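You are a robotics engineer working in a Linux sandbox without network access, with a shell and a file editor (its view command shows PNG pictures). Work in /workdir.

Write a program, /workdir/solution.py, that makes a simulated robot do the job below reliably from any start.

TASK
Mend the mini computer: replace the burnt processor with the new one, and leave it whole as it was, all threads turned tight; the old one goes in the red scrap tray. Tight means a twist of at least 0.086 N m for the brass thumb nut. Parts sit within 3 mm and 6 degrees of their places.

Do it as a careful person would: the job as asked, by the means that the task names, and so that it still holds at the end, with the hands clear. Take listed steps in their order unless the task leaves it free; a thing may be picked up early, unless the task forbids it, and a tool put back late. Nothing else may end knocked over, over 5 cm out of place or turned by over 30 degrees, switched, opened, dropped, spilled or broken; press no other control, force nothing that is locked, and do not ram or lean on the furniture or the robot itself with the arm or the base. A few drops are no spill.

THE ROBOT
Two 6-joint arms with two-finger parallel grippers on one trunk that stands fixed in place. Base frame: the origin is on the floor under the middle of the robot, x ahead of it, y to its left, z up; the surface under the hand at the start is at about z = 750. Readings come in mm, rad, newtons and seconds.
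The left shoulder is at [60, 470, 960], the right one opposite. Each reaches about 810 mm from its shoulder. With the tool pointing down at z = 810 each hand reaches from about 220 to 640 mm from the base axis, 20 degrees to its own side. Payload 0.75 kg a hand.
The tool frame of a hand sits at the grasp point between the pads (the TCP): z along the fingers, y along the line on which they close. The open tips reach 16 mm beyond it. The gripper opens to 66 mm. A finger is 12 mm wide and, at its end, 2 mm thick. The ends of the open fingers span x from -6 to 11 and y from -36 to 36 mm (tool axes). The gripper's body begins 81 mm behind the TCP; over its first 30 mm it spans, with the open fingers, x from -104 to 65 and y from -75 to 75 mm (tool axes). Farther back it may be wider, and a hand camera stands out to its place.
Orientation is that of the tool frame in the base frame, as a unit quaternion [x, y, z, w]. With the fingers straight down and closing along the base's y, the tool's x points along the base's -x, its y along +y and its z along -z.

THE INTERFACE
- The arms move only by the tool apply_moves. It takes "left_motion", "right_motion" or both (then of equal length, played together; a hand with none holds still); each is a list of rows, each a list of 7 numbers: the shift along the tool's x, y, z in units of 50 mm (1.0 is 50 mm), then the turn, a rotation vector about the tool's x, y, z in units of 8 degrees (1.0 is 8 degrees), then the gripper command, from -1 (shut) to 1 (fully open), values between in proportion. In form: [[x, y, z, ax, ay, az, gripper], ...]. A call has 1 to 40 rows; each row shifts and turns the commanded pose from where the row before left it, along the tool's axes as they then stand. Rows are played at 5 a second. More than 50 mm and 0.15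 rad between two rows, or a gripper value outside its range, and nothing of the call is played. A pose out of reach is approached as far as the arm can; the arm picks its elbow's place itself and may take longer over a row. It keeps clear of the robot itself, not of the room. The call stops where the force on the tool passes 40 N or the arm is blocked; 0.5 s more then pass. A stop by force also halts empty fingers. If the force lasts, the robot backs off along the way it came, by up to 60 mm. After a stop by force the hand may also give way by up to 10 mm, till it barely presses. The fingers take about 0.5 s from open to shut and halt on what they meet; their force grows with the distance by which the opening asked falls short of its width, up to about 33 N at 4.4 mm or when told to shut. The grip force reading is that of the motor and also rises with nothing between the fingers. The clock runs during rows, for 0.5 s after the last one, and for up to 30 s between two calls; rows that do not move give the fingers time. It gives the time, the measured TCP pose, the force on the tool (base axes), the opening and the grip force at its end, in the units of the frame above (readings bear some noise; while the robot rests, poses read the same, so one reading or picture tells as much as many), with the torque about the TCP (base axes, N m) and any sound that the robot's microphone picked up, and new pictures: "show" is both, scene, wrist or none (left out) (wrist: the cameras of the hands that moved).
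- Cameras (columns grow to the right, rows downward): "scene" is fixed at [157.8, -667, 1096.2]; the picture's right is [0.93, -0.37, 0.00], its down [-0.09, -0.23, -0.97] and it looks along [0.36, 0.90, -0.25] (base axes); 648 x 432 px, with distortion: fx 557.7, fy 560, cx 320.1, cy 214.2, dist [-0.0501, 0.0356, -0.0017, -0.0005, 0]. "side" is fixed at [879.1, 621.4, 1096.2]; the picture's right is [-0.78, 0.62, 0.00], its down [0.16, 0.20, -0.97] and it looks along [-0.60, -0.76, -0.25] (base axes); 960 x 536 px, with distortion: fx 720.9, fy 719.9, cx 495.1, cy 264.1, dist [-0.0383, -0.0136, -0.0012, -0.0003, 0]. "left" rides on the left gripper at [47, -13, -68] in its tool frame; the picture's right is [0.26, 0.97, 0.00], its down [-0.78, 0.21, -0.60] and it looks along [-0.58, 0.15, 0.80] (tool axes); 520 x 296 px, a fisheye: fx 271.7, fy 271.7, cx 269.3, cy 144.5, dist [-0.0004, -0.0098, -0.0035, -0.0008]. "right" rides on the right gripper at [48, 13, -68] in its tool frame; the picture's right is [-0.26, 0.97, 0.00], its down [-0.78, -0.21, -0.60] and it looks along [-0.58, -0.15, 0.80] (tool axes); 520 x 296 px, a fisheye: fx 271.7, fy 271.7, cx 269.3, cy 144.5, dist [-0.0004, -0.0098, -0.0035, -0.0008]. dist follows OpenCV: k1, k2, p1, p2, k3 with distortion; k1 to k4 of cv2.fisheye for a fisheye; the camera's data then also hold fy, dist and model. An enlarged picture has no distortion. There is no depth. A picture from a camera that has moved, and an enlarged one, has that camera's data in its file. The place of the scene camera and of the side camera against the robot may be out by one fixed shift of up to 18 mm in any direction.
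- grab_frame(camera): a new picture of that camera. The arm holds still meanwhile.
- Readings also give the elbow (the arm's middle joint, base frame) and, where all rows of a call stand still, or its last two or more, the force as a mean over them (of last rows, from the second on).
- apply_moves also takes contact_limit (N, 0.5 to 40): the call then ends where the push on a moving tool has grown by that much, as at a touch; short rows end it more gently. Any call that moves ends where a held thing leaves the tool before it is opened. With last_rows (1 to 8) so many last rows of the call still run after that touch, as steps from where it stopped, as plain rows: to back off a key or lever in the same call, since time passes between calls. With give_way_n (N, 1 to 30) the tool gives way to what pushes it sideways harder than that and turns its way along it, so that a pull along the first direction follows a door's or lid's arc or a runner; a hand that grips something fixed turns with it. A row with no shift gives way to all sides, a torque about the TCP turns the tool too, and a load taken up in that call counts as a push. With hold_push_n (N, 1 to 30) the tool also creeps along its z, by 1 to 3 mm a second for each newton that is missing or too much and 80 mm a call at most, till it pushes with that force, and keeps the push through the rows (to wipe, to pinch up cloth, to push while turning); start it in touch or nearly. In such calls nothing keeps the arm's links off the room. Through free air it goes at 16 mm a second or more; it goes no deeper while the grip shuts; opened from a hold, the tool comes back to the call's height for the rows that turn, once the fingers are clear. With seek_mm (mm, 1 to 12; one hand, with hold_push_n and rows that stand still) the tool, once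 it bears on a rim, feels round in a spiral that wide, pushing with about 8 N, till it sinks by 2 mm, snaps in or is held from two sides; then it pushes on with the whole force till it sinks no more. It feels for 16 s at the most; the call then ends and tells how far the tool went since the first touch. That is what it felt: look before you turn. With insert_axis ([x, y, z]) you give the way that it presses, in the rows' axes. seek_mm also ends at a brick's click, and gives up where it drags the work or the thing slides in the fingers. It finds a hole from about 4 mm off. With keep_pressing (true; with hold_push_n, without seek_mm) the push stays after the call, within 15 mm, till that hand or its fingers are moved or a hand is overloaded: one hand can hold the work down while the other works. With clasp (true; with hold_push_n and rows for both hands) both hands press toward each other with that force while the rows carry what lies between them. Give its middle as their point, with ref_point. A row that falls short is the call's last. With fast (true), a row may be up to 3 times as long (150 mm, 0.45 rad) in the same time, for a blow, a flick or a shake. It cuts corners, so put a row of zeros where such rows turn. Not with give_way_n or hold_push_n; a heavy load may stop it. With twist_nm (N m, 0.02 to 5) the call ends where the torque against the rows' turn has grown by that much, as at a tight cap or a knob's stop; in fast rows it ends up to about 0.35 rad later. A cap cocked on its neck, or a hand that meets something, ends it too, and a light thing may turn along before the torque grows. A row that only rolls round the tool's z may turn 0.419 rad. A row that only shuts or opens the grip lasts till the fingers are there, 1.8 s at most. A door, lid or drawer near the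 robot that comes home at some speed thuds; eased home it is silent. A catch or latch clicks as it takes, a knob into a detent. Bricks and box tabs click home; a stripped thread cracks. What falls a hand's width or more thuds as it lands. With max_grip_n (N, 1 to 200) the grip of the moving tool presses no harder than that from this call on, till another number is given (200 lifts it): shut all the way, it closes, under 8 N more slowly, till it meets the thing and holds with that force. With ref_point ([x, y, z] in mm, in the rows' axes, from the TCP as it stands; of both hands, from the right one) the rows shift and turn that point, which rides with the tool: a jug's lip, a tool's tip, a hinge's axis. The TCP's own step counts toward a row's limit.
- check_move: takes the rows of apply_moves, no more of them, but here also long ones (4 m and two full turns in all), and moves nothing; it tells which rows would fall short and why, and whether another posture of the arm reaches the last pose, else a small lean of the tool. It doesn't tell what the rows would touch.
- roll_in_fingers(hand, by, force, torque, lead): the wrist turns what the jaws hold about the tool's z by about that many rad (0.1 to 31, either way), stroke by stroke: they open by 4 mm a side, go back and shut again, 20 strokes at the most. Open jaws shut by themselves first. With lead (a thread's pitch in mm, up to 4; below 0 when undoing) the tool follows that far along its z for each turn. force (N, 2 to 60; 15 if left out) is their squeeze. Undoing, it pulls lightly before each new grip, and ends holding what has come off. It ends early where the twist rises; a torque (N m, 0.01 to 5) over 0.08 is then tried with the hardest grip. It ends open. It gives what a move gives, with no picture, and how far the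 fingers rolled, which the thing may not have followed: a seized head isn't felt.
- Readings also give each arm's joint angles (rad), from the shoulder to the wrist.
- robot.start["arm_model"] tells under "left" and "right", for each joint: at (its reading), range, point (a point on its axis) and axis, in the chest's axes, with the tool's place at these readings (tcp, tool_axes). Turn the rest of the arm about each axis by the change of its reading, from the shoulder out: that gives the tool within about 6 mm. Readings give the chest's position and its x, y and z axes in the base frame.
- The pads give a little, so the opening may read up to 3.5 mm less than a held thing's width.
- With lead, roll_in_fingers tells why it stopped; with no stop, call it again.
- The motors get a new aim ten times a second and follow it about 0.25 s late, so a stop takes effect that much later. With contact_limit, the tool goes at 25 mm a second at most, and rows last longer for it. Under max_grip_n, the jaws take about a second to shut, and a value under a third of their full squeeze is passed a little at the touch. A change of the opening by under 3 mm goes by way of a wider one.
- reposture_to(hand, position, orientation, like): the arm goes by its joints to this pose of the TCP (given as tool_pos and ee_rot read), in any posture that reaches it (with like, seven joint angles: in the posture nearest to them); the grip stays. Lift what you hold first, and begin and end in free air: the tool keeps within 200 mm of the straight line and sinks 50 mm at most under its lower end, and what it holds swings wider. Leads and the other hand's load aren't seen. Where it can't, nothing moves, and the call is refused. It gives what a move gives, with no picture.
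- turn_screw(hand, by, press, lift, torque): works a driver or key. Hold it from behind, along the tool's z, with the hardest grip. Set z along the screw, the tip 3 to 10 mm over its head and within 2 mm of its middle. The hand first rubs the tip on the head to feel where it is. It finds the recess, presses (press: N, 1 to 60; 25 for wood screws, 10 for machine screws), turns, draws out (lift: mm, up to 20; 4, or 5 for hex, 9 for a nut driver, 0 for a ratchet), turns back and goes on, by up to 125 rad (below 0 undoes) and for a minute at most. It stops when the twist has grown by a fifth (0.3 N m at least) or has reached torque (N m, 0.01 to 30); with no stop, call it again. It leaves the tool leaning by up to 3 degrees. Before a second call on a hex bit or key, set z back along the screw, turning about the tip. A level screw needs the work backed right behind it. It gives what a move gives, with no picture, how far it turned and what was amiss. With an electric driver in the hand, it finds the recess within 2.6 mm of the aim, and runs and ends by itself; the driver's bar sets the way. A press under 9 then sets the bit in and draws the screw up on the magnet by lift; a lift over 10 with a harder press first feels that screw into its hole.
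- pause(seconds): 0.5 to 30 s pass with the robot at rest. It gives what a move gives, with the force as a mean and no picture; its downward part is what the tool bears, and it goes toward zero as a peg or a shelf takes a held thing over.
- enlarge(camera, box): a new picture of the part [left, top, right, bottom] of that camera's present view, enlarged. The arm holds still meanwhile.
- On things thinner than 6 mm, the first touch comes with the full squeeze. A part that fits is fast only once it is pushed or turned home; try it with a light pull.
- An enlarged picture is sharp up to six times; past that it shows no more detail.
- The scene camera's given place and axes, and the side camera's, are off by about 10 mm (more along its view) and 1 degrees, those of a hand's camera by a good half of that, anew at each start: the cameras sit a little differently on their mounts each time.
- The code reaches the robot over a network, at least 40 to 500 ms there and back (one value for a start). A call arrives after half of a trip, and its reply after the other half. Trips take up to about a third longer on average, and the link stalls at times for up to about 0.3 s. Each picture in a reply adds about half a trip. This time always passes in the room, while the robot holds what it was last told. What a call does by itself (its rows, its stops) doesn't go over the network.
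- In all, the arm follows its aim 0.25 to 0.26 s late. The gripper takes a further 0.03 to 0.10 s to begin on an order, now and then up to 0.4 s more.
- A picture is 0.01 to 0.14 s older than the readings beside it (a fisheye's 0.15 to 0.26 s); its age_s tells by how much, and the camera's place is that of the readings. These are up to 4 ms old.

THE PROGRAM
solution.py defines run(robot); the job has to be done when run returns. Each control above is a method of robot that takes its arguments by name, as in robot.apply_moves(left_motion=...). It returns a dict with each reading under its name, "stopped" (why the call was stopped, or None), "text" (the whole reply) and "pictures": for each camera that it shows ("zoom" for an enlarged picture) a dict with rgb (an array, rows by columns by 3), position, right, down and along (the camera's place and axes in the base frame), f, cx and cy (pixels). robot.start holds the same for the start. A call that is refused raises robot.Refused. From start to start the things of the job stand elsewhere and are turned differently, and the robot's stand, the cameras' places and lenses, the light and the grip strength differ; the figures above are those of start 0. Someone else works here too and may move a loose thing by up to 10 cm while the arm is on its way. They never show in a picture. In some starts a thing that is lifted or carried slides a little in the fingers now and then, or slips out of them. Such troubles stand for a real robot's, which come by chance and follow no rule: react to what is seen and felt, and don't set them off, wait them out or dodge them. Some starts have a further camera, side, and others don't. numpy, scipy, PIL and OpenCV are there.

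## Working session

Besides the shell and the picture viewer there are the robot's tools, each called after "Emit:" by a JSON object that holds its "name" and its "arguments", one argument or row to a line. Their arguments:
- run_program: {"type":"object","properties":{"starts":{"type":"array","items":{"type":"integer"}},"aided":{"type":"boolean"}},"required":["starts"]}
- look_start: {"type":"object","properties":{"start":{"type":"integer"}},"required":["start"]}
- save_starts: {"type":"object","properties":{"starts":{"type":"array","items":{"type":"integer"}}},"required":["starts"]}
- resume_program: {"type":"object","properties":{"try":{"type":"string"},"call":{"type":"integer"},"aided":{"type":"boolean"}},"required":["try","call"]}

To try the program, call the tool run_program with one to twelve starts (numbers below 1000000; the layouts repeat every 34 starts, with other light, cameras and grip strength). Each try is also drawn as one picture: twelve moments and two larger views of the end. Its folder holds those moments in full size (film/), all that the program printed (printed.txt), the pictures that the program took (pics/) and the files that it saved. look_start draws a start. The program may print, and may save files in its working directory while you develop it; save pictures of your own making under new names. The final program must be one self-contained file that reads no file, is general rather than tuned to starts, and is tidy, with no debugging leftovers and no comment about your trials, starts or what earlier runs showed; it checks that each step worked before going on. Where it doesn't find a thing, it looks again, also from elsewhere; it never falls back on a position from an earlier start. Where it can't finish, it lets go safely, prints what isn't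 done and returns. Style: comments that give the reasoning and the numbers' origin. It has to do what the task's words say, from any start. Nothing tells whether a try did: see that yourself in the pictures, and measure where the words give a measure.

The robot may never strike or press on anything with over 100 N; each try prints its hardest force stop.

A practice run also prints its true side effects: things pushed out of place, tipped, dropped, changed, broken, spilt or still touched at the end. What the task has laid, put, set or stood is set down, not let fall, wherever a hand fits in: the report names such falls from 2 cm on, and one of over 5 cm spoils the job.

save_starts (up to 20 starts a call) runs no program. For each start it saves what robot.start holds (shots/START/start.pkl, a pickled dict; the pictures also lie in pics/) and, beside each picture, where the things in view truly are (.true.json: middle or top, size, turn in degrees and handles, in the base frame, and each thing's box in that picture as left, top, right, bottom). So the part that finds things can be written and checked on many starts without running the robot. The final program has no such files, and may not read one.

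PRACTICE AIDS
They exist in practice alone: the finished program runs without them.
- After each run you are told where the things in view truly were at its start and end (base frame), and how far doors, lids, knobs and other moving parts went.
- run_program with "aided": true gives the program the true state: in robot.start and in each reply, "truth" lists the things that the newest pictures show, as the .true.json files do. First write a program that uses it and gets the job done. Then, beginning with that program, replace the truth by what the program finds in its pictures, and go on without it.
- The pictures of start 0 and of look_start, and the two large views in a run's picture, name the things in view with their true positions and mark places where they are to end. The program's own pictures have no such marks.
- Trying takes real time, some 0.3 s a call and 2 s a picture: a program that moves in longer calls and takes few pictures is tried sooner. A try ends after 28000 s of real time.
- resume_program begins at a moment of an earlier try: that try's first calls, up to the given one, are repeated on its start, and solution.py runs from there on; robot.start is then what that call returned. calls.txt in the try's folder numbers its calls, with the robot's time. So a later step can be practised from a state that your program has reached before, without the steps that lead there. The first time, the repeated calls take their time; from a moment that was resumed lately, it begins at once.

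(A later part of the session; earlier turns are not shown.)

```bash
cd /workdir; cat src/f_looking.py
```

```text
# ----------------------------------------------------------------------------
# Looking with a hand's camera
# ----------------------------------------------------------------------------

SURE = 0.56     # share of a shape's edges found: a right fit finds 0.7 or more, a wrong one under 0.45


class Looking(Scene):
    def view(self, arm, point=None, half=148):
        """An enlarged picture round a point, or of all that shows between the fingers."""
        middle = np.array([arm.lens.width, arm.lens.height]) / 2
        pixel = middle if point is None else arm.lens.project(apply(inv(arm.camera), point))
        pixel = np.clip(pixel, half, 2 * middle - half)
        box = [int(x) for x in (*(pixel - half), *(pixel + half))]
        picture = Picture(self.robot.enlarge(camera=arm.side, box=box)["pictures"]["zoom"], arm.cast)
        return View(picture, arm.camera, [(fingers(arm.gap), arm.T, 1.0)])

    def overview(self, arm):
        picture = Picture(self.robot.grab_frame(camera=arm.side)["pictures"][arm.side], arm.cast)
        return View(picture, arm.camera, [(fingers(arm.gap), arm.T, 1.0)])

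    def behind(self, view, *but):
        """The view, with all known things but these as hiding what lies behind them."""
        hiders = [(thing.shape, thing.T, 0.5) for thing in self.others(*but) if not thing.doubt]
        return View(view.picture, view.camera, view.hiders + hiders)

    def whole(self, thing, but=()):
        """A thing's shape together with what rides on it."""
        shape = copy.deepcopy(thing.shape)
        for part in self.things:
            if part.carrier is thing and not part.doubt:
                shape.add(part.shape, part.local, () if part in but else ("plate", "fan", "block", "substrate", "lid"))
        return shape

    def fit(self, view, thing, T, shift, angle, but=()):
        """Fits a thing to a view near T; shift (mm) and angle (degrees) tell how near."""
        fit = locate([self.behind(view, thing)], self.whole(thing, but), T, spread(shift, angle))
        fit.good = fit.score > SURE and fit.count >= 40
        return fit

    def spot(self, view, thing, but=()):
        """Fits a thing near its last pose, and keeps the result if it is good. What it rests on tells how it can lie."""
        if isinstance(thing.carrier, Arm) and abs(thing.local[1, 2]) < 0.7:
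            # Flat pads leave a thing free only to slide and to swing between them.
            up = unit(thing.local[:3, 2] * (1, 0, 1))
            across = np.array([0, np.copysign(1, thing.local[1, 1]), 0])
            held, tip = pose(thing.local[:3, 3] * (1, 0, 1), np.c_[np.cross(across, up), across, up]), pose((0, 0, TIP - 3))
            guesses = [(thing.carrier.T @ held, (2.5, 0.4, 2.5), (0.7, 5, 0.5))]
            guesses += [(thing.carrier.T @ nudge(tip, (0, 0, 0, 0, swing * DEG, 0)) @ inv(tip) @ held, (6, 1, 6), (3, 12, 2))
                        for swing in (0, 25, -25, 50, -50)]
        elif tilt_of(thing.T) > 6 * DEG:
            guesses = [(thing.T, 1.5, 2), (thing.T, 4, 9)]
        elif thing.carrier is self.computer:
            guesses = [(self.computer.T @ level(thing.local), (1, 1, 1.2), (1, 1, 1.5)), (thing.T, 3.5, 6)]
        else:
            guesses = [(level(thing.T), (3, 3, 1.5), (0.6, 0.6, 2)), (thing.T, (7, 7, 4), (3, 3, 6))]
        for guess in guesses:
            fit = self.fit(view, thing, *guess, but)
            if fit.good:
                thing.put(fit.T, thing.carrier)
                if thing in self.nuts and self.sits(thing):         # its stud holds it upright
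                    thing.local = flat(*apply(thing.local, (0, 0, thing.size[2] / 2)) - (0, 0, thing.size[2] / 2))
                return True
        return False

    def see(self, arm, *things):
        """Looks at things close to the hand, and tells whether all of them were where they were expected."""
        view = self.view(arm)
        if things[0].carrier is self.computer:
            things = (self.computer, *things)
        return all([self.spot(view, thing, things) for thing in things])

    def marked_corner(self, view, part):
        """Which corner of a processor (0 to 3) bears the yellow triangle, or None if that doesn't show clearly."""
        yellow = []
        for quarter in range(4):
            points = apply(part.T @ flat(0, 0, 4.4, quarter * np.pi / 2), np.c_[MARK, np.zeros(len(MARK))])
            pixels = view.picture.project(apply(inv(view.camera), points))
            yellow.append(-np.median(view.picture.sample(pixels[None], view.picture.shades()[1] - view.picture.shades()[2] / 2)))
        second, first = np.sort(yellow)[-2:]
        return int(np.argmax(yellow)) if first - second > 0.15 else None

    def viewpoint(self, arm, point, distance, swing=0.0, pitch=0.0):
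        """A tool pose whose camera has the point that far away, just above the fingertips in its picture."""
        way = distance * unit(np.array([10, 0, TIP]) - arm.eye[:3, 3])
        for lean in np.arange(0, 70, 5) * DEG:      # the farther the point, the more the hand leans out
            T = arm.leaning(pointing_down(point, arm.bearing(point) + swing, pitch), lean) @ pose(-arm.eye[:3, 3] - way)
            T = raised(T, max(0, self.headroom(arm, T, 45, margin=15 + (FULL_OPENING - arm.opening) / 2, gap=20)))
            if arm.distance(T[:3, 3]) > 240 and arm.reaches(T, 15):
                return T
        raise Trouble(f"the {arm.side} hand can't get a view of {np.round(point)}")

    def gaze(self, arm, *aim):
        """Takes the camera to a viewpoint. Empty fingers open wide there, to free its view."""
        self.travel(arm, self.viewpoint(arm, *aim), 260)
        if self.load(arm) is None and arm.opening < FULL_OPENING:
            arm.grip(FULL_OPENING)

    def learn_eye(self, arm):
        """The camera sits differently on its mount each time: the fingers, whose shape is known, tell how."""
        for opening in (50, 40, 58):
            arm.grip(opening)
            x = int(arm.lens.project(apply(inv(arm.eye), (TIP_X, 0, TIP)))[0])
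            zoom = self.robot.enlarge(camera=arm.side, box=[x - 150, 10, x + 150, arm.lens.height])
            view = View(Picture(zoom["pictures"]["zoom"]), arm.eye)
            fit = locate([view], fingers(opening), np.eye(4), spread((6, 6, 11), 0.6, arm.eye))
            if fit.score > SURE:
                arm.eye = inv(fit.T) @ arm.eye
                break
            arm.move(pose((0, 0.1 * arm.chain.shoulder[1], 0)) @ arm.T)     # against another background
        else:
            raise Trouble(f"the {arm.side} camera doesn't show the fingers")
        # The fingers are a colourless grey, so their shade in the first picture is the camera's colour cast.
        pixels = patch(arm.lens.width / 2, arm.lens.height / 2, arm.lens.width - 9, arm.lens.height - 9, 6)
        grey = fingers(FULL_OPENING).hides(arm.eye[:3, 3], apply(arm.eye, 200 * arm.lens.rays(pixels)), -2)
        arm.cast = np.array([np.median(arm.lens.sample(pixels[None, grey], shade)) for shade in arm.lens.shades()[:2]])
        arm.opening = FULL_OPENING

    def calibrate(self, arm, doubt, anchored=False):
        """Finds the joints' zero errors (doubt: their size in degrees) from five views of the level computer.

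        With anchored, the other arm has found the computer, but for its own waist's error, which no view tells.
        This arm is then thought of as standing where the two agree.
        """
        def on_bench():
            return flat(*self.computer.T[:2, 3], self.bench.height, yaw_of(self.computer.T))

        start, first, sights = arm.offsets, on_bench(), []
        hold = np.array([2, 2, 1, DEG, 2 * DEG] if anchored else [100, 100, 2, 1, 1e-4])
        waist = pose((self.right if arm is self.left else self.left).chain.shoulder)

        def place(x):
            return waist @ flat(0, 0, 0, x[10]) @ inv(waist) @ nudge(first, np.r_[x[6:9], 0, 0, x[9]])

        def errors(x):
            misses = [gap_between(arm.chain.forward(q + x[:6])[0], place(x) @ inv(seen))
                      / np.repeat([1, 0.25 * DEG], 3) for q, seen in sights]       # what one view is good for
            return np.concatenate([(x[:6] - start) / (doubt * DEG), x[6:] / hold, *misses])

        for distance, swing, pitch in ((290, 0, 0), (230, 50, 10), (230, -55, -12), (180, 0, -15), (170, -10, 12), (210, 25, 0), (210, -25, 0)):
            self.gaze(arm, self.computer.middle, distance, swing * DEG, pitch * DEG)
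            off = doubt / 1.3 if not sights else 1 if len(sights) == 1 else 0.6
            fit = self.fit(self.view(arm, self.computer.middle), self.computer, self.computer.T, off * np.array([7, 7, 4]), off * np.array([1.3, 1.3, 2]))
            if not fit.good:
                self.find(arm, self.computer)
                first, sights = on_bench(), []
                continue
            sights.append((arm.q, inv(arm.T) @ fit.T))
            x = least_squares(errors, np.r_[arm.offsets, np.zeros(5)], x_scale="jac").x
            arm.offsets = x[:6]
            self.computer.put(place(x))
            if len(sights) == 5:
                break
        if len(sights) < 4 or errors(x)[11:].std() > 1.2:
            raise Trouble(f"the {arm.side} hand's views of the computer don't agree")
        if anchored:
            arm.chain.displace(first @ inv(self.computer.T))
            self.computer.put(first)
        self.bench.height = self.computer.T[2, 3]

    def hunt(self, arm, view, thing, centre, reach, doubt=1.0, least=0.45):
        """Seeks a thing in a view by its colours, and makes sure of it by its edges."""
        base = self.bench.height + (REST_HEIGHT / 2 if thing is self.new else 0)
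        spots = self.whole(thing).top_spots()
        if thing is not self.new:
            around = border(*thing.size[:2] + 22, 10)
            spots.append(("wood", np.c_[around, np.zeros(len(around))]))
        for T, _ in search(self.behind(view, thing), spots, base, centre, reach, thing.size[0], thing.period, least):
            if thing.known:
                T = T @ flat(0, 0, 0, thing.period * round(wrap(yaw_of(thing.T) - yaw_of(T)) / thing.period))
            middle = apply(T, (0, 0, thing.size[2] / 2))
            half = np.clip(0.9 * arm.lens.f[0] * thing.size[0] / np.linalg.norm(middle - view.camera[:3, 3]), 40, 148)
            close = self.view(arm, middle, half)
            turns = (0, thing.alike) if thing.alike else (0,)
            fits = [self.fit(close, thing, T @ flat(0, 0, 0, yaw), doubt * np.array([4, 4, 5]), (doubt, doubt, 5)) for yaw in turns]
            fit = max(fits, key=lambda fit: fit.score)
            if fit.good and fit.score > 0.65:
                thing.put(fit.T)
                return True
        return False

    def find(self, arm, thing, doubt=1.0):
        """Looks for a thing on the bench: round its last place, then all over the arm's side."""
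        small = thing.size[1] < 58
        places = [(x, np.sign(arm.chain.shoulder[1]) * y) for y in (70, 250, -60, 430) for x in (420, 330, 510)]
        if thing.known:
            places = [thing.T[:2, 3] + step for step in [(0, 0), *polygon(0, 0, 95, 6)]] + places
        for place in places:
            try:
                self.gaze(arm, np.r_[place, self.bench.height], 260 if small else 370, 0, 10 * DEG)
            except Trouble:
                continue
            if self.hunt(arm, self.view(arm) if small else self.overview(arm), thing, place, 170 if small else 280, doubt):
                return
        raise Trouble(f"{thing.name} is nowhere to be seen")

    def survey(self, arm):
        """Finds the chip rest and the tray, and maps the bare bench."""
        x, y = self.computer.T[:2, 3]
        views = []
        for place in ((x - 90, y - 90), (x - 90, y + 170), (x + 40, y + 120), (460, 450), (330, 480)):
            self.gaze(arm, np.r_[place, self.bench.height], 380, 0, 20 * DEG)
            views.append(self.overview(arm))
            for thing in (self.rest, self.tray):
                if not thing.known:
                    self.hunt(arm, views[-1], thing, place, 260, least=0.78)
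        if not self.rest.known:
            self.find(arm, self.rest)
        for view in views:
            self.bench.note(view)
        for thing in self.standing():
            self.bench.wood[self.bench.under(thing, 14)] = 1        # with the strip that it hides or shades
        self.bench.find_edge()

    def steady_views(self, arm, point, distance, angles):
        """Views of a point by (swing, pitch). Where one shows the computer, that tells its pose better than the joints do."""
        views = []
        for swing, pitch in angles:
            with contextlib.suppress(Trouble):
                self.gaze(arm, point, distance, swing * DEG, pitch * DEG)
                view = self.view(arm)
                fit = self.fit(view, self.computer, self.computer.T, (3, 3, 1.5), (0.6, 0.6, 2))
                shift = self.computer.T @ inv(fit.T) if fit.good and fit.count > 250 else np.eye(4)
                views.append(View(view.picture, shift @ view.camera, [(shape, shift @ T, swell) for shape, T, swell in view.hiders]))
        return views

    def over_case(self, points):
        return np.all(np.abs(apply(inv(self.computer.T), points)[..., :2]) < CASE / 2 + 5, -1)

    def strewn(self, part, place, count=30000):
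        """Random turns and middles for a part that has fallen near the place, onto the bench or onto the computer."""
        random = np.random.default_rng(0)
        middles = np.c_[place[:2] + random.uniform(-120, 120, (count, 2)), np.full(count, self.bench.height)]
        most = (np.pi, np.arcsin(min(1, 65 / part.size[0])), np.pi if part.small else np.pi / 2)
        angles = random.uniform(-1, 1, (count, 3)) * most
        angles[:, 1:] *= random.choice([0, 0.5, 1], (count, 1))
        R = Rotation.from_euler("ZYX", angles).as_matrix()
        middles[:, 2] += self.over_case(middles) * random.uniform(14, 65, count) + np.abs(R[:, 2]) @ part.size / 2
        return R, middles

    def candidates(self, views, part, place):
        """Fits of a fallen part near the place, the best first. Its pins or guides may have caught it, too."""
        twins = [(thing.shape, thing.T, 1.5) for thing in self.others(part) if np.all(thing.size == part.size)]
        clues = [Clues(View(view.picture, view.camera, view.hiders + twins), part.shape, part.size) for view in views]
        starts = breed(clues, *self.strewn(part, place), lambda middles: self.clearance(middles[:, None], part) > 0)
        starts += [T for start in starts[:1] + starts[4:6] for T in part.other_ways(start)]
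        starts.append(self.computer.T @ raised(part.seat, part.stops))
        views = [self.behind(view, part).without_known_edges() for view in views]
        fits = [refine(views, part.shape, T, T, spread(3, 8), 2.5) for T in starts]
        return [fit for fit in ranked(fits, clues) if fit.score > 0.42]

    def open_angles(self, arm, part, distance):
        """Three (swing, pitch), well apart and rather slantwise, from which other things hide little of the part."""
        points, choices, picked = apply(part.T, thinned(part.shape.points, 40)), [], []
        for swing, pitch in itertools.product(range(-160, 161, 40), (-8, 20)):
            with contextlib.suppress(Trouble):
                eye = apply(self.viewpoint(arm, part.middle, distance, swing * DEG, pitch * DEG), arm.eye[:3, 3])
                hidden = [thing.shape.hides(apply(inv(thing.T), eye), apply(inv(thing.T), points)) for thing in self.others(part)]
                choices.append((np.any(hidden, 0).mean() + abs(swing) / 2000 + pitch / 400, unit(eye - part.middle), (swing, pitch)))
        while len(picked) < min(3, len(choices)):
            picked.append(min(choices, key=lambda one: one[0] + sum(10 * max(one[1] @ two[1] - 0.75, 0) ** 2 for two in picked)))
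        return sorted((angles for *_, angles in picked), reverse=True)

    def examine(self, arm, part):
        """Looks at what may be the part from three sides, and tries all the ways that it can lie there."""
        distance = 150 + part.size[0] / 2
        views = self.steady_views(arm, part.middle, distance, self.open_angles(arm, part, distance))
        if len(views) < 2:
            return False
        clues = [Clues(view, part.shape, part.size) for view in views]
        views = [self.behind(view, part).without_known_edges() for view in views]
        if part.round:
            fits = [refine(views, part.shape, T, T, spread(3, 12), 2.5) for T in [part.T, *part.other_ways(part.T, 40)]]
        else:
            fits = [locate(views, part.shape, T, spread(4, 6), budget=8000) for T in part.other_ways(part.T)]
            fits += [locate(views[::-1], part.shape, fit.T, spread(4, 8)) for fit in ranked(fits, clues)[:2]]
        fits = ranked(fits, clues)
        if not fits or fits[0].count < 120:
            return False
        # The views' poses may disagree by a millimetre or two. Fitted alone each finds more, also of a wrong thing.
        T = fits[0].T
        alone = np.concatenate([refine([view], part.shape, T, T, spread(1, 0.5), 1.5).found for view in views])
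        if fits[0].score < SURE and not (len(alone) and alone.mean() > SURE + 0.1):
            return False
        part.put(T)
        return True

    def seek(self, arm, part):
        """Finds a part that may lie anyhow: round where it was last, then farther and farther from there."""
        last = part.T
        steps = [(0, 0), (0, 0), *polygon(0, 0, 160, 6), *polygon(0, 0, 300, 10)]
        tried = []
        for count, step in enumerate(steps):
            place = np.r_[last[:2, 3] + step, self.bench.height + 20]
            if self.bench.from_edge(place) < 0:
                continue
            part.put(last)
            part.doubt = 60
            angles = ((-160, -10), (-105, -10), (0, 22), (105, -10), (160, -10)) if count == 1 else ((-70, -8), (0, 10), (70, -8))
            views = self.steady_views(arm, place, 250, angles)
            fits = self.candidates(views, part, place) if len(views) > 1 else []
            for fit in fits:
                if sum(k == count for k, _ in tried) == 2:
                    break
                if any(np.linalg.norm(fit.T[:3, 3] - T[:3, 3]) < (20 if k == count else 5 * (count > 1)) for k, T in tried):
                    continue
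                tried.append((count, fit.T))
                part.put(fit.T)
                part.doubt = 25
                if self.examine(arm, part):
                    return self.adopt(part, last)
        part.put(last)
        part.doubt = 60
        raise Lost(f"{part.name} is nowhere to be seen")

    def refind(self, arm, thing):
        """Looks at where a thing should be, and seeks it if it isn't there. One view doesn't tell how a part lies askew."""
        stays_level = thing in (self.computer, self.rest, self.tray)
        for swing in () if thing.doubt else (0, 0.6):
            self.gaze(arm, thing.middle, 150 + thing.size[0] / 2, swing)
            view = self.view(arm)
            if thing.carrier is self.computer:
                self.spot(view, self.computer, [thing])
            if self.spot(view, thing) and (stays_level or self.sits(thing) or self.stands(thing)):
                return
        if not stays_level:
            return self.seek(arm, thing)
        thing.doubt = 110       # someone may have moved it by 10 cm
        self.find(arm, thing)

    def adopt(self, part, last):
        """Of the poses that look the same, a found part gets the one nearest to its last. The bar is alike on both faces."""
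        T = part.T
        if part is self.bar and T[2, 2] < 0:
            T = T @ pose((0, 0, 5.8), turn((np.pi, 0, 0)))
        T = max((T @ flat(0, 0, 0, yaw) for yaw in np.arange(0, 6.28, part.period)), key=lambda T: T[:3, 0] @ last[:3, 0])
        part.put(T, self.computer if self.over_case(part.middle) else None)
```

```bash
cd /workdir; cat src/h_handling.py
```

```text
# ----------------------------------------------------------------------------
# Taking, putting, sliding and screwing
# ----------------------------------------------------------------------------

STROKE = 2.7        # the wrist rolls to 3.05 rad either way
WALL = 3.2
TWIST = 0.13        # N m: half as much again as is asked for, and half of what makes the fingers slip


class Handling(Planning):
    def check(self, arm, *things):
        if not self.see(arm, *things):
            raise Trouble(f"{things[-1].name} isn't seen where it should be")

    def approach(self, arm, thing, grip, clear, beside, far=22):
        """Brings the open fingers to just before the grip (a tool pose in the thing's frame); from clear back they touch nothing."""
        self.travel(arm, backed(thing.T @ grip, clear + far))
        self.check(arm, thing)
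        for _ in range(3):
            arm.settle(backed(thing.T @ grip, clear + 4), beside, 3)
            self.check(arm, thing)
            if np.hypot(*gap_between(thing.T @ grip, arm.T)[:2]) < beside + 0.3:
                break

    def usual_grip(self, arm, part):
        """Across a part's y, from the side that suits the wrist both here and at the seat. None where that won't do."""
        if not (self.sits(part) or self.stands(part)):
            return None
        # In the socket the fingertips have to land on its ledge, which ends 2.8 mm beyond the processor.
        arm.opening = 41.5 if part in (self.old, self.new) and self.sits(part) else part.opening
        scrap = part is self.old and part.carrier is None
        grips = [[flat(0, 0, 0, yaw) @ pose((part.grip[0], 0, part.grip[1] + 4 * np.sin(lean))) @ tipped(lean)
                  for yaw in np.arange(0, 6.28, part.period if part.round or scrap else np.pi)]
                 for lean in np.arange(0, 21 if scrap else 1, 5) * DEG]
        places = [part.T] if part.round or part in (self.old, self.rest) else [part.T, self.seat_of(part)]
        return self.grip_among(arm, part, grips, places)

    def take(self, arm, part):
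        """Grips a part, however it lies, and lifts it clear of its pins or guides."""
        thin, inside = part in (self.old, self.new), part.carrier is self.computer
        grip = self.usual_grip(arm, part)
        usual, part.span = grip is not None, part.size[1]
        if not usual:
            try:
                grip, arm.opening, part.span = self.any_grip(arm, part)
            except TooFar as far:
                if inside and arm is self.left:
                    self.slide(self.work_place(tool=far.tool))
                raise
            part.failed.append(part.T @ grip)       # until it has worked
        clear, far = (part.size[2] - part.grip[1], 22) if usual else (14, 36)
        self.approach(arm, part, grip, clear, 1.2 if arm.opening < part.span + 6 else 1.6, far)
        goal = part.T @ grip
        if usual and part.grip[1] == 0 and (inside or part.T[2, 3] < self.bench.height + REST_HEIGHT / 2):
            arm.bear_down(goal)         # it is only 4 mm thick: the fingertips go right down to what it lies on
        else:
            arm.settle(raised(goal, -0.3), 2, 1.1 if thin or not usual else 1.8, touching=True)
        if gap_between(arm.T, goal)[2] > 2.6:
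            raise Trouble(f"the fingers didn't get down beside {part.name}")
        arm.grip(0)
        if not part.fits(arm.gap):
            part.doubt = 25 * (not usual)       # what was seen may not have been the part
            raise Trouble(f"the fingers didn't close on {part.name}")
        part.put(part.T, arm)
        part.fast = False
        if not inside:
            arm.move(raised(arm.T, 12), speed=25, touching=True)
        else:       # something may overhang a small part that has fallen in
            self.draw_out(arm, part, backed(arm.T, 45) if part.small and not usual else raised(arm.T, part.catch + 7))
        self.check(arm, part)
        part.failed.clear()

    def draw_out(self, arm, part, goal):
        """A part that is caught in the computer would take it along, so it is left there."""
        low = arm.T
        stopped = arm.follow(arm.line([goal], 25), touching=True)
        if part.fits(arm.gap) and (stopped or goal[2, 3] - arm.T[2, 3] > 9):
            with contextlib.suppress(Trouble):
                arm.move(low, speed=25, touching=True)
            part.put(part.T, self.computer)
            raise Trouble(f"{part.name} is caught")
        arm.insist(stopped)

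    def let_go(self, arm, part, carrier):
        part.put(part.T, carrier)
        arm.grip(min(part.opening, part.span + 14))
        part.span = part.size[1]
        arm.move(backed(arm.T, part.size[2] - part.grip[1] + 15), speed=50)
        if not self.see(arm, part):
            self.refind(arm, part)

    def set_down(self, arm, part, choose):
        """Sets the held part down at choose(arm, part), asked again once the place has been seen from close by."""
        place = choose(arm, part)
        for _ in range(4):
            self.travel(arm, raised(self.holding(arm, part, place), 26))
            view = self.view(arm)
            seen = self.spot(view, part)
            if seen:
                self.bench.note(self.behind(view), anew=True)
            with contextlib.suppress(Trouble):      # it may have swung in the fingers, and the place be out of reach now
                if self.bench.room([])(apply(self.holding(arm, part, place) @ part.local, part.box())).min() > 0:
                    break
            place = choose(arm, part)
        self.lower(arm, part, place, seen)

    def lower(self, arm, part, place, seen=True):
        """A part that isn't seen in the fingers has swung in them: it is lowered until it bears, however high that is."""
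        goal = self.holding(arm, part, place)
        for height in (0,) if seen else (18, 9, 0):
            arm.move(raised(goal, height + 5), speed=60, touching=not seen)
            above = arm.bear_down(raised(goal, height))
            if above > (-2 if height else -99):
                break
        if above > (6 if seen else 12):
            self.bench.wood[self.bench.under(part, 10)] = 0
            raise Trouble(f"something is in the way of {part.name}")
        if tilt_of(part.T) < 40 * DEG:
            part.put(flat(*part.T[:2, 3], min(part.T[2, 3], place[2, 3] + 1), yaw_of(part.T)), arm)
        self.let_go(arm, part, None)

    def park(self, arm, part):
        """Stands a part on the bench. A nut that lies upside down is turned in two goes."""
        for _ in range(4):
            if part.carrier is not arm:
                self.take(arm, part)
            self.set_down(arm, part, self.parking)
            if self.stands(part):
                return
        raise Trouble(f"{part.name} doesn't stay upright")

    def insert(self, arm, part):
        """Lines the held part up over its seat by eye, and lowers it. It goes on only if it is seen to have entered."""
        def tool(height):
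            if part.local[2, 2] > -np.cos(12 * DEG):
                raise Trouble(f"{part.name} hangs askew in the fingers")
            if not part.round:
                return self.seat_of(part, height) @ inv(part.local)
            T = self.seat_of(part, height)
            return T @ flat(0, 0, 0, -arm.twist(T @ inv(part.local))) @ inv(part.local)

        def lowest():
            """Fingertips that stick out below the part land first; it drops that much when it is let go."""
            tips = apply(inv(part.local), [(TIP_X + x, 0, TIP) for x in (-5, 5)])
            return part.stops + np.clip(-tips[:, 2].min(), 0, 2.5)

        self.travel(arm, tool(part.catch + 14))
        self.check(arm, self.computer, part)
        clicks = arm.clicks
        for _ in range(12):
            arm.settle(tool(part.catch + 4), 0.8 * part.play, 2)
            self.check(arm, self.computer, part)
            if self.misfit(part)[0] > part.play:
                continue
            arm.move(tool(part.catch - 4), speed=20, touching=True)
            self.check(arm, self.computer, part)
            beside, height, _ = self.misfit(part)
            if beside < part.play + 0.5 and height < max(part.catch - 1.2, lowest() + 1.5):
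                break
            arm.move(raised(arm.T, 8), speed=30)
        else:
            raise Trouble(f"{part.name} doesn't go onto its seat")
        # The bracket is fast only once it has been pressed home, which is heard.
        for depth in (3, 6, 10, 14, None):
            if self.misfit(part)[1] < lowest() + 1.3 and (part is not self.bracket or arm.clicks > clicks):
                part.fast = not part.round
                return
            if depth is None:
                raise Trouble(f"{part.name} doesn't go all the way down")
            arm.move(tool(part.stops - depth), speed=20, touching=True)
            self.check(arm, self.computer, part)

    def wall_grip(self, arm, goal):
        """A grip on a long wall of the case, between the sockets and a corner, and how far toward the goal it serves."""
        def free(grip):
            hand = apply(start @ grip, np.vstack([finger_points(arm.opening), BODY]))
            return all(part.shape.distance(apply(inv(part.T), hand)).min() > 3 for part in strays)

        start = level(self.computer.T)
        strays = [part for part in self.things if part.carrier is self.computer and not self.sits(part)]
        sites = [flat(a * 63, b * (CASE[1] - WALL) / 2, BOARD) for a, b in CORNERS]
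        grips = [list(filter(free, (site @ flat(0, 0, 4 * np.sin(lean), yaw) @ tipped(lean) for site in sites for yaw in (0, np.pi))))
                 for lean in np.arange(0, 31, 5) * DEG]
        for share in (1, 0.7, 0.4):
            way = [between(start, goal, part) for part in np.linspace(0, share, 4)]
            near = [[grip for grip in choice if max(abs(arm.twist(T @ grip)) for T in way) < 2.2] for choice in grips]
            grip = self.grip_among(arm, self.computer, near, way, 75, 8)
            if grip is not None:
                return grip, way[-1]
        raise Trouble("the computer is out of reach")

    def slide(self, goal):
        """Draws the computer over the bench by its wall."""
        arm, computer = self.left, self.computer
        arm.opening = 14
        grip, goal = self.wall_grip(arm, goal)
        self.approach(arm, computer, grip, RIM - BOARD, 1.8)
        if arm.bear_down(computer.T @ grip) > 3:
            raise Trouble("the fingers didn't get down beside the case's wall")
        arm.grip(0)
        if not 0.8 < arm.gap < WALL + 1:
            raise Trouble("the fingers didn't close on the case's wall")
        start, held, sink = level(computer.T), inv(arm.T) @ computer.T, 1.5
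        goal[:2, 3] += 4 * unit(goal[:2, 3] - start[:2, 3])     # its drag holds the arm back by about this
        count = 1 + int(np.linalg.norm(gap_between(start, goal) / np.repeat([30, 12 * DEG], 3)))
        try:
            # The arm's sag changes on the way, and would lift the fingers off the wall: each leg makes up for the last.
            for share in np.arange(1, count + 1) / count:
                T = between(start, goal, share) @ inv(held)
                arm.move(raised(T, -sink), speed=45, touching=True)
                sink = np.clip(sink + arm.T[2, 3] - T[2, 3] - 0.5, -3, 9)
        finally:
            computer.put(flat(*(arm.T @ held)[:2, 3], self.bench.height, yaw_of(arm.T @ held)))
        arm.grip(14)
        arm.move(raised(arm.T, 43), speed=60)
        self.check(arm, computer)

    def grip_nut(self, arm, nut, roll):
        """With the fingers open round a nut: rolls to the start of a stroke, centres the wrist's axis on it, and grips.

        The pads lie to one side of that axis. A nut that is nearly tight goes toward their middle, or it would roll out.
        """
        arm.insist(arm.roll(roll))
        self.check(arm, nut)
        goal = self.computer.T @ pointing_down(nut.local[:3, 3] + (0, 0, nut.grip[1] + TIP), heading(inv(self.computer.T) @ arm.T))
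        if self.misfit(nut)[1] < 1.8:
            goal = goal @ pose((-0.7 * TIP_X, 0, 0))
        off = arm.T[:3, 3] - goal[:3, 3]
        if np.hypot(*off[:2]) > 1.0 or abs(off[2]) > 1.6:
            arm.settle(goal, 1.0, 1.6, tries=4)
        arm.grip(0)
        if not nut.fits(arm.gap):
            raise Trouble("the fingers didn't close on the thumb nut")

    def turn_nut(self, arm, nut, roll, **options):
        """Turns the gripped nut, and tells whether the twist ended that. Its facets change the opening by 1 mm."""
        gap = arm.gap
        stopped = arm.roll(roll, **options)
        if arm.gap < gap - 1.8:
            nut.escapes += 1
            raise Trouble("the thumb nut has rolled out of the fingers")
        if stopped and "torque" in stopped:
            return True
        arm.insist(stopped)
        return False

    def around_nut(self, arm, nut):
        grip = self.usual_grip(arm, nut)
        if grip is None:
            raise Trouble("the thumb nut is out of reach")
        nut.span = nut.size[1]
        self.approach(arm, nut, grip, nut.size[2] - nut.grip[1], 1.6)
        arm.settle(nut.T @ grip, 2, 1.6, touching=True)

    def comes_off(self, arm, nut):
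        """Tries the gripped nut with a short lift. If the thread still holds it, the hand goes down again."""
        low = arm.T
        nut.put(nut.T, arm)
        try:
            arm.move(raised(low, 6), speed=20, touching=True)
            if self.see(arm, self.computer, nut) and self.misfit(nut)[1] > nut.stops + 2:
                return True
            arm.move(low, speed=20, touching=True)
        except Trouble:
            pass
        nut.put(self.seat_of(nut, nut.stops), self.computer)
        return False

    def unscrew(self, arm, nut):
        """Turns a nut off its stud, and ends holding it. A stroke raises it by 0.6 mm."""
        self.around_nut(arm, nut)
        for _ in range(14):
            self.grip_nut(arm, nut, STROKE)
            nut.fast = False
            nearly_free = self.misfit(nut)[1] > nut.stops - 0.5
            self.turn_nut(arm, nut, -STROKE)
            if nearly_free and self.comes_off(arm, nut):
                return arm.move(raised(arm.T, nut.catch), speed=25, touching=True)
            arm.grip(nut.opening)
        raise Trouble("the thumb nut doesn't come off")

    def screw_down(self, arm, nut, stops):
        """With the fingers open round a nut on its stud: turns it until the twist has ended so many strokes in a row."""
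        count = strokes_low = 0
        for _ in range(18):
            self.grip_nut(arm, nut, -STROKE)
            low = self.misfit(nut)[1] < 2.6
            strokes_low += low
            # Six strokes are more than the last 2.6 mm take: by then it is a weak grip that slips before the twist is there.
            weak = strokes_low > 6 or nut.escapes > 2
            felt = self.turn_nut(arm, nut, STROKE, twist_nm=0.1 if weak else TWIST) and low
            arm.grip(nut.opening)
            count = count + 1 if felt and arm.rolled < 1.5 - STROKE else int(felt)
            if count == stops:
                return
        raise Trouble("the thumb nut doesn't get tight")

    def ease_off(self, arm, nut):
        """The bar rocks on the heat sink, so a nut that is alone on it goes 4 rad too deep: this turns it back by that."""
        self.grip_nut(arm, nut, STROKE)
        self.turn_nut(arm, nut, STROKE - 4)
        arm.grip(nut.opening)

    def leave_nut(self, arm, nut):
        arm.move(raised(arm.T, 22), speed=50)
        self.check(arm, nut)
```

```bash
cd /workdir; cat src/g_planning.py src/i_job.py
```

```text
# ----------------------------------------------------------------------------
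# Choosing places
# ----------------------------------------------------------------------------

REACH = 585.0       # from the shoulder, fingers straight down and high enough to carry a part over the posts
MOST_PITCH = 40 * DEG       # with the fingertips on the bench, the gripper's body then just clears it


def tipped(lean):
    """A tool that stands on its fingertips at the origin, leaning so that they point away from the robot."""
    return pointing_down((0, 0, 0), 0, -lean) @ pose((-TIP_X, 0, -TIP))


def placed(points, x, y, yaw):
    """The points of a thing (n by 2) for each of many poses."""
    c, s = np.cos(yaw)[:, None], np.sin(yaw)[:, None]
    return np.stack([x[:, None] + c * points[:, 0] - s * points[:, 1], y[:, None] + s * points[:, 0] + c * points[:, 1]], -1)


class Planning(Looking):
    def stud_reach(self, x, y, yaw):
        studs = placed(np.array([(-STUD_X, 0), (STUD_X, 0)]), *np.atleast_1d(x, y, yaw))
        return self.left.distance(studs).max(1)

    def slide_goal(self, cost, but=()):
        """The pose that the computer can be slid to in a straight line, at the least cost(x, y, yaw) and well clear of all."""
        room = self.bench.room([(thing, 14 if thing is self.rest else 0) for thing in self.standing(self.computer, *but)])
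        start = np.array(place_of(self.computer.T))
        shifts = np.arange(-240, 241, 6.0)
        steps = np.stack(np.meshgrid(shifts, shifts, np.arange(-90, 91, 6) * DEG), -1).reshape(-1, 3)
        costs = cost(*(start + steps).T)
        cheap = np.argsort(costs)[:20000]
        steps, costs, outline = steps[cheap], costs[cheap], border(*CASE, 17)
        clearance = np.array([room(placed(outline, *(start + share * steps).T)).min(1) for share in np.linspace(0, 1, 8)])
        best = np.argmin(costs + 0.6 * (np.maximum(14 - clearance, 0) ** 2).sum(0))
        if clearance[:, best].min() < min(0, clearance[0, best] - 4):
            return self.computer.T
        x, y, yaw = start + steps[best]
        return flat(x, y, self.bench.height, yaw)

    def work_place(self, but=(), tool=None):
        """Nuts can be turned only with the fingers straight down; turning drags the computer by up to 15 mm.

        A tool pose that goes with the computer is to come within reach too. The wrist is 200 mm behind the TCP.
        """
        x0, y0, yaw0 = place_of(self.computer.T)
        points = np.array([(-STUD_X, 0), (STUD_X, 0)])
        if tool is not None:
            points = np.vstack([points, (inv(self.computer.T) @ backed(tool, 260))[:2, 3]])
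        return self.slide_goal(lambda x, y, yaw: np.hypot(x - x0, y - y0) + 70 * np.abs(yaw - yaw0)
                               + 4 * np.maximum(self.left.distance(placed(points, x, y, yaw)).max(1) - (REACH - 30), 0), but)

    def footing(self, part):
        """The level frame, in the tool's, on which the held part will stand: as upright as the hand's body lets it be."""
        box, up = apply(part.local, part.box()), part.local[:3, 2]
        axis, askew = unit(np.cross((0, 0, -1), up)), np.arccos(np.clip(-up[2], -1, 1))
        for lean in np.minimum(askew, np.arange(66, -1, -3) * DEG):
            R = turn((lean - askew) * axis) @ part.local[:3, :3]
            if (BODY @ R)[:, 2].min() > (box @ R)[:, 2].min() + 7:
                break
        return pose(R @ (*(box @ R)[:, :2].mean(0), (box @ R)[:, 2].min()), R)

    def bare_places(self, arm, part, twists, cost):
        """Level poses for the held part with bare bench round it and the fingers, the cheapest by cost(places) first."""
        room = self.bench.room([(thing, 18 if thing is self.computer else 8) for thing in self.standing(part)])
        places = patch(456, 228, 352, 1056, 8)
        costs = cost(places) + np.maximum(80 - self.bench.from_edge(places), 0)     # near the edge, what falls may be lost
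        fine = np.isfinite(costs) & (room(places) > 0)
        (x, y), costs = np.repeat(places[fine], len(twists), 0).T, np.repeat(costs[fine], len(twists))
        twist = np.tile(twists, fine.sum())
        yaw = np.arctan2(y - arm.chain.shoulder[1], x - arm.chain.shoulder[0]) + twist - heading(inv(self.footing(part)))
        clearance = room(placed(patch(0, 0, max(part.size[0], 26), part.opening + 10, 14), x, y, yaw)).min(1)
        for k in np.argsort(costs + 25 * np.abs(twist) - 3 * np.minimum(clearance, 22)):
            if clearance[k] >= 6:
                yield flat(x[k], y[k], self.bench.height, yaw[k])

    def holding(self, arm, part, place, spare=0):
        """The tool pose that sets the held part on the place.

        Beyond REACH the burnt processor may be tipped onto its near edge: at 25 degrees its middle is 8 mm up.
        """
        upright = place @ inv(self.footing(part))
        for lean in np.arange(0, 26 if part is self.old else 1, 5) * DEG:
            T = arm.leaning(upright, lean)
            box = apply(T @ part.local, part.box())
            T[:3, 3] += place[:3, 3] - (*box[:, :2].mean(0), box[:, 2].min())
            if arm.reaches(T, 45, spare) and arm.reaches(backed(T, 35), 0, spare):
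                return T
        raise Trouble(f"the {arm.side} arm can't reach the place for {part.name}")

    def first_fit(self, arm, part, places):
        room = self.bench.room([])
        for place, _ in zip(places, range(3000)):
            with contextlib.suppress(Trouble):
                T = self.holding(arm, part, place, 8)
                if self.body_is_free(T, room) and self.headroom(arm, T, -99, margin=5, gap=4) <= 0:
                    return place
        raise Trouble(f"there is no room to set {part.name} down")

    def parking(self, arm, part, goal=None):
        """A place near the computer, but off its way to the goal, and off the ways back to where things stood."""
        ways = [(self.computer, self.computer.home if goal is None else goal, 120)]
        if part is not self.rest:
            ways.append((self.rest, self.rest.home, 45))

        def cost(places):
            apart = [np.linalg.norm(places[:, None] - np.linspace(thing.T[:2, 3], end[:2, 3], 5), axis=-1).min(1) - size
                     for thing, end, size in ways]
            reach = arm.distance(places)
            fine = (reach > 280) & (reach < REACH - 25) & (np.min(apart, 0) > part.size[0] / 2)
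            return np.where(fine, apart[0] + 0.3 * reach, np.inf)

        return self.first_fit(arm, part, self.bare_places(arm, part, np.arange(-80, 81, 20) * DEG, cost))

    def homing(self, arm, part):
        """The bare place next to where the part stood, turned as it was."""
        twist = arm.twist(level(part.home) @ inv(self.footing(part)))
        places = self.bare_places(arm, part, [twist], lambda places: 5 * np.linalg.norm(places - part.home[:2, 3], axis=1))
        return self.first_fit(arm, part, places)

    def hand_over(self, arm, part):
        """A place that both arms reach with as little lean as can be."""
        def cost(places):
            reach = np.maximum(self.left.distance(places), self.right.distance(places))
            return np.where(reach < REACH + 90, 2 * np.maximum(reach, REACH - 20), np.inf)

        return self.first_fit(arm, part, self.bare_places(arm, part, np.arange(-30, 31, 15) * DEG, cost))

    def grip_among(self, arm, thing, grips, places, lift=30, spare=0):
        """Of the grips (lists for ever more lean), the one with the least twist that has reach and room at all places."""
        def works(grip):
            return (all(arm.reaches(T @ grip, lift, spare) for T in places)
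                    and self.headroom(arm, thing.T @ grip, -99, 1, 1, but=(thing, thing.carrier, self.rest)) <= 0)

        for choice in grips:
            good = list(filter(works, choice))
            if good:
                return min(good, key=lambda grip: max(abs(arm.twist(T @ grip)) for T in places))
        return None

    def any_grip(self, arm, part):
        """For a part that lies anyhow: the grip, opening and span that best avoid all else and let it be set upright."""
        choices = []
        for frame, span, depths, cost in part.holds():
            frame = part.T @ frame
            across = frame[:3, 1]
            if abs(across[2]) > 0.8 or span < part.size[1] and frame[2, 3] < part.middle[2] - 3:
                continue
            down = unit(across * across[2] - (0, 0, 1))
            for pitch, depth in itertools.product(np.linspace(-1, 1, 7) * MOST_PITCH, depths):
                R = np.c_[np.cross(across, down), across, down] @ turn((0, pitch, 0))
                # Pitched, a fingertip reaches down with one of its corners, 4 mm off its middle.
                T = pose(frame[:3, 3] + depth * down, R) @ pose((4 * pitch / MOST_PITCH - TIP_X, 0, -TIP))
                askew = np.arccos(np.clip(-R[:, 2] @ part.T[:3, 2], -1, 1))
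                more = 12 * max(askew - MOST_PITCH, 0) + 2 * askew + abs(pitch) + 2 * abs(across[2]) + 0.3 * abs(arm.twist(T))
                if askew > np.pi / 2:       # held by its upper end, it leaves the hand more room to turn it over
                    more += 0.4 * R[:, 2] @ (frame[:3, 3] - part.middle)
                more += 6 * sum(np.trace(R.T @ other[:3, :3]) > 2.85 for other in part.failed)
                choices += [(cost + more - depth / 4 - spare / 8, T, min(span + spare, FULL_OPENING), span) for spare in (10, 5)]
        costs, tools, openings, spans = (np.array(column) for column in zip(*choices))
        for opening in set(openings):
            # The fingertips may just touch what lies under them.
            points = np.array([apply(backed(T, 2), finger_points(opening)) for T in tools[openings == opening]])
            clearance = self.clearance(points, part)
            costs[openings == opening] += np.where(clearance > -2, 2 * np.maximum(2 - clearance, 0) ** 2, np.inf)
        if part.small:      # it is drawn out along the fingers, and mustn't hook under anything
            outline = apply(part.T, thinned(part.shape.points, 50))
            for k in np.flatnonzero(np.isfinite(costs)):
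                way = outline - np.arange(8, 46, 5)[:, None, None] * tools[k, :3, 2]
                costs[k] += 6 * min(self.clearance(way, part).min() + 0.5, 0) ** 2
        room, free = self.bench.room([]), []
        for k in np.argsort(costs)[:np.isfinite(costs).sum()]:
            T = tools[k]
            way = np.vstack([apply(raised(backed(T, 50), height), finger_points(openings[k])) for height in (0, 12, 24)])
            if self.body_is_free(T, room) and self.clearance(apply(T, BODY), part) > 5 and self.clearance(way, part) > 1:
                if arm.reaches(T, 40, 10) and arm.reaches(backed(T, 55), 10, 10):
                    return inv(part.T) @ T, openings[k], spans[k]
                free.append(T)
        if free:
            raise TooFar(f"the {arm.side} hand doesn't reach {part.name}", min(free[:30], key=lambda T: T[2, 2]))
        raise Trouble(f"the {arm.side} hand can't get at {part.name}")


# ----------------------------------------------------------------------------
# The job
# ----------------------------------------------------------------------------

class Repair(Handling):
    """Each step goes by where the things are, so it can be begun again after a mishap."""

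    def __init__(self, robot):
        super().__init__(robot)
        self.arm = self.left    # the one at work; the other keeps out of its way
        self.ready = set()      # the arms whose errors have been measured
        self.corner = None      # the corner of the socket that the yellow triangle belongs in

    def mending(self):
        parts = [self.bracket, *self.nuts, self.bar, self.sink]
        steps = [("find the computer and the new processor", self.get_ready), ("bring the computer within reach", self.bring_near)]
        steps += [(f"take out {part.name}", self.take_out, part) for part in parts]
        steps += [("note how the processor lies", self.note_corner, self.old), (f"take out {self.old.name}", self.take_out, self.old)]
        steps += [(f"put in {part.name}", self.put_in, part) for part in (self.new, self.sink, self.bar, *self.nuts)]
        steps += [(f"tighten {nut.name}", self.tighten, nut) for nut in self.nuts[::-1]]
        return steps + [(f"put in {self.bracket.name}", self.put_in, self.bracket)]

    def tidying(self):
        return [("slide the computer back", self.slide_back), ("put the chip rest back", self.put_back, self.rest),
                (f"put {self.old.name} in the tray", self.scrap, self.old)]

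    def get_ready(self):
        for arm in (self.right, self.left):
            self.learn_eye(arm)
        self.withdraw(self.right)
        self.find(self.left, self.computer, 3)
        self.calibrate(self.left, 3)
        self.survey(self.left)
        self.ready.add(self.left)
        self.computer.home, self.rest.home = self.computer.T, self.rest.T

    def switch_to(self, arm):
        """Clears the other arm out of the way, and measures this one's errors if that is still to do."""
        if arm is not self.arm:
            self.withdraw(self.arm)
            self.arm = arm
        if arm not in self.ready:
            self.calibrate(arm, 3, anchored=True)
            self.ready.add(arm)

    def spare_reach(self, T):
        return REACH - self.stud_reach(*place_of(T))[0]

    def bring_near(self):
        """Slides the computer to where the left hand can turn both nuts. The chip rest may have to make way."""
        arm, start = self.left, self.computer.T
        for margin in (8, 4, 0, -4):
            if self.spare_reach(self.computer.T) > margin:
                break
            goal = self.work_place()
            if self.spare_reach(goal) < 20:
                better = self.work_place(but=[self.rest])
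                if self.spare_reach(better) > self.spare_reach(goal) + 5:
                    goal = better
                    self.take(arm, self.rest)
                    self.set_down(arm, self.rest, lambda *both: self.parking(*both, better))
            self.slide(goal)
        if np.linalg.norm(self.computer.T[:2, 3] - start[:2, 3]) > 60:
            self.calibrate(arm, 0.7)        # the arm's errors change with its posture
        if self.spare_reach(self.computer.T) < -8:
            raise Trouble("the computer can't be brought within reach")

    def astray(self, thing, *place):
        """How far a thing is (or would be, at the place) from where it stood, 1 degree counting as 2 mm."""
        (x, y, yaw), (x0, y0, yaw0) = place or place_of(thing.T), place_of(thing.home)
        return np.hypot(x - x0, y - y0) + 2 * np.abs(wrap(yaw - yaw0)) / DEG

    def slide_back(self):
        for near in (25, 30, 35, 45):
            if self.astray(self.computer) < near:
                return
            self.slide(self.slide_goal(lambda *place: 3 * self.astray(self.computer, *place)))
        raise Trouble("the computer isn't back in its place")

    def put_back(self, part):
        if self.astray(part) > 30:
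            if part.carrier is not self.left:
                self.take(self.left, part)
            self.set_down(self.left, part, self.homing)

    def take_out(self, part):
        if part.round and self.sits(part):
            self.unscrew(self.arm, part)
        if not self.stands(part):
            self.park(self.arm, part)

    def read_corner(self, part):
        """Looks at a processor from straight above, where its yellow triangle shows whichever way it lies."""
        for distance, swing in ((150, 0), (170, 0.6), (170, -0.6)):
            self.gaze(self.arm, part.middle, distance, swing, 10 * DEG)
            view = self.view(self.arm)
            if part.carrier is self.computer:
                self.spot(view, self.computer)
            if self.spot(view, part):
                corner = self.marked_corner(view, part)
                if corner is not None:
                    return corner
        raise Trouble(f"the mark on {part.name} isn't seen")

    def note_corner(self, part):
        self.corner = self.read_corner(part)

    def align_axes(self, part):
        """Turns the new processor's frame so that its seat is the one with the triangle where the old one's was."""
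        part.local = part.local @ flat(0, 0, 0, (self.read_corner(part) - self.corner) * np.pi / 2)

    def put_in(self, part):
        arm = self.arm
        if part is self.new and (self.stands(part) or part.carrier is self.computer and tilt_of(part.T) < 4 * DEG):
            self.align_axes(part)
        if not self.sits(part) or part is self.bracket and not part.fast:
            if self.usual_grip(arm, part) is None:
                self.park(arm, part)
                if part is self.new:
                    self.align_axes(part)
            self.take(arm, part)
            self.insert(arm, part)
            if part.round:
                part.put(part.T, self.computer)
                arm.grip(part.opening)
            else:
                self.let_go(arm, part, self.computer)
            if part is self.new:
                self.align_axes(part)
        elif part.round:
            self.around_nut(arm, part)
        if part.round:
            alone = not all(map(self.sits, self.nuts))
            self.screw_down(arm, part, 1 if alone else 2)
            part.fast = not alone
            if alone:
                self.ease_off(arm, part)
            self.leave_nut(arm, part)
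        if not self.sits(part):
            raise Trouble(f"{part.name} doesn't sit in its place")

    def tighten(self, nut):
        if not nut.fast:
            self.put_in(nut)

    def in_tray(self, part):
        return part.carrier is None and np.all(np.abs(apply(inv(self.tray.T), part.middle) - (0, 0, 6)) < (32, 25, 7))

    def scrap(self, part):
        """Puts the burnt processor in the tray. Where no arm reaches both, it changes hands by way of the bench."""
        if not self.tray.known:
            self.switch_to(self.right)
            self.find(self.right, self.tray)
        if self.in_tray(part):
            return
        arm, other = sorted((self.left, self.right), key=lambda arm: max(arm.distance(self.tray.middle), REACH + 30))
        if part.carrier is other or (part.carrier is None and not self.can_take(arm, part)):
            self.switch_to(other)
            if part.carrier is not other:
                self.take(other, part)
            self.set_down(other, part, self.hand_over)
        self.switch_to(arm)
        if part.carrier is not arm:
            self.take(arm, part)
        self.gaze(arm, self.tray.middle, 200)
        self.check(arm, part, self.tray)
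        place = flat(*self.tray.T[:2, 3], self.bench.height + TRAY_FLOOR, arm.bearing(self.tray.middle) - heading(inv(self.footing(part))))
        self.travel(arm, raised(self.holding(arm, part, place), 32))
        self.check(arm, part, self.tray)
        self.lower(arm, part, pose(self.tray.T[:3, 3] - place[:3, 3] + (0, 0, TRAY_FLOOR)) @ place)
        if not self.in_tray(part):
            raise Trouble(f"{part.name} isn't in the tray")

    def can_take(self, arm, part):
        with contextlib.suppress(Trouble):
            if self.usual_grip(arm, part) is None:
                self.any_grip(arm, part)
            return arm.distance(part.middle) < REACH + 95
        return False

    def free_fingers(self, arm):
        """Opens the fingers a little and draws them back, unless they still hold their load."""
        load = self.load(arm)
        arm.run([arm.row()])
        if load and not (arm.opening == 0 and load.fits(arm.gap)):
            load.put(load.T)
            load.doubt = 60
        if self.load(arm) is None:
            if arm.opening == 0:
                arm.grip(arm.gap + 8)
            with contextlib.suppress(Trouble):
                arm.move(backed(arm.T, 20), speed=50)

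    def recover(self, part=None):
        """After a mishap: finds out anew where the computer and the part are."""
        arm = self.arm
        self.free_fingers(arm)
        if arm not in self.ready:
            return
        if self.load(arm):
            # It may have slid in the fingers, and it mustn't catch on anything when it is carried off.
            with contextlib.suppress(Trouble):
                arm.move(raised(arm.T, 20), speed=30, touching=True)
            self.see(arm, self.load(arm))
            self.set_down(arm, self.load(arm), self.parking)
        before = self.computer.T
        self.refind(arm, self.computer)
        if self.astray(self.computer, *place_of(before)) < 30 and np.linalg.norm((self.computer.T - before)[:2, 3]) > 25:
            self.computer.home = self.computer.T        # where someone else has put it, it may stay
        if self.new.carrier is self.rest and part in (None, self.new):
            self.refind(arm, self.rest)
        if part:
            self.refind(arm, part)
        if part is self.old and self.bracket.fast:
            if self.tray.known:
                self.refind(arm, self.tray)
        elif part:
            self.bring_near()

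    def attempt(self, step, *parts, tries=10):
        """Tells whether the step was done. A ValueError is what numpy makes of a view that shows nothing to fit."""
        for done in range(tries):
            try:
                if done:
                    self.recover(*parts)
                step(*parts)
                return True
            except (Trouble, ValueError, self.robot.Refused) as trouble:
                print(f"Setback: {trouble}.")
                if isinstance(trouble, Lost):
                    break
        return False

    def stand_clear(self):
        """Sets down what the hand may still hold, and takes the hand away."""
        self.free_fingers(self.arm)
        if self.load(self.arm):
            self.set_down(self.arm, self.load(self.arm), self.parking)
        self.withdraw(self.arm)


def run(robot):
    job = Repair(robot)
    left = job.mending()
    while left and job.attempt(*left[0][1:]):
        del left[0]
    left = left + job.tidying() if left else [step for step in job.tidying() if not job.attempt(*step[1:])]
    job.attempt(job.stand_clear, tries=3)
    print("Not done: " + "; ".join(name for name, *_ in left) + "." if left else "The computer is mended.")
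```

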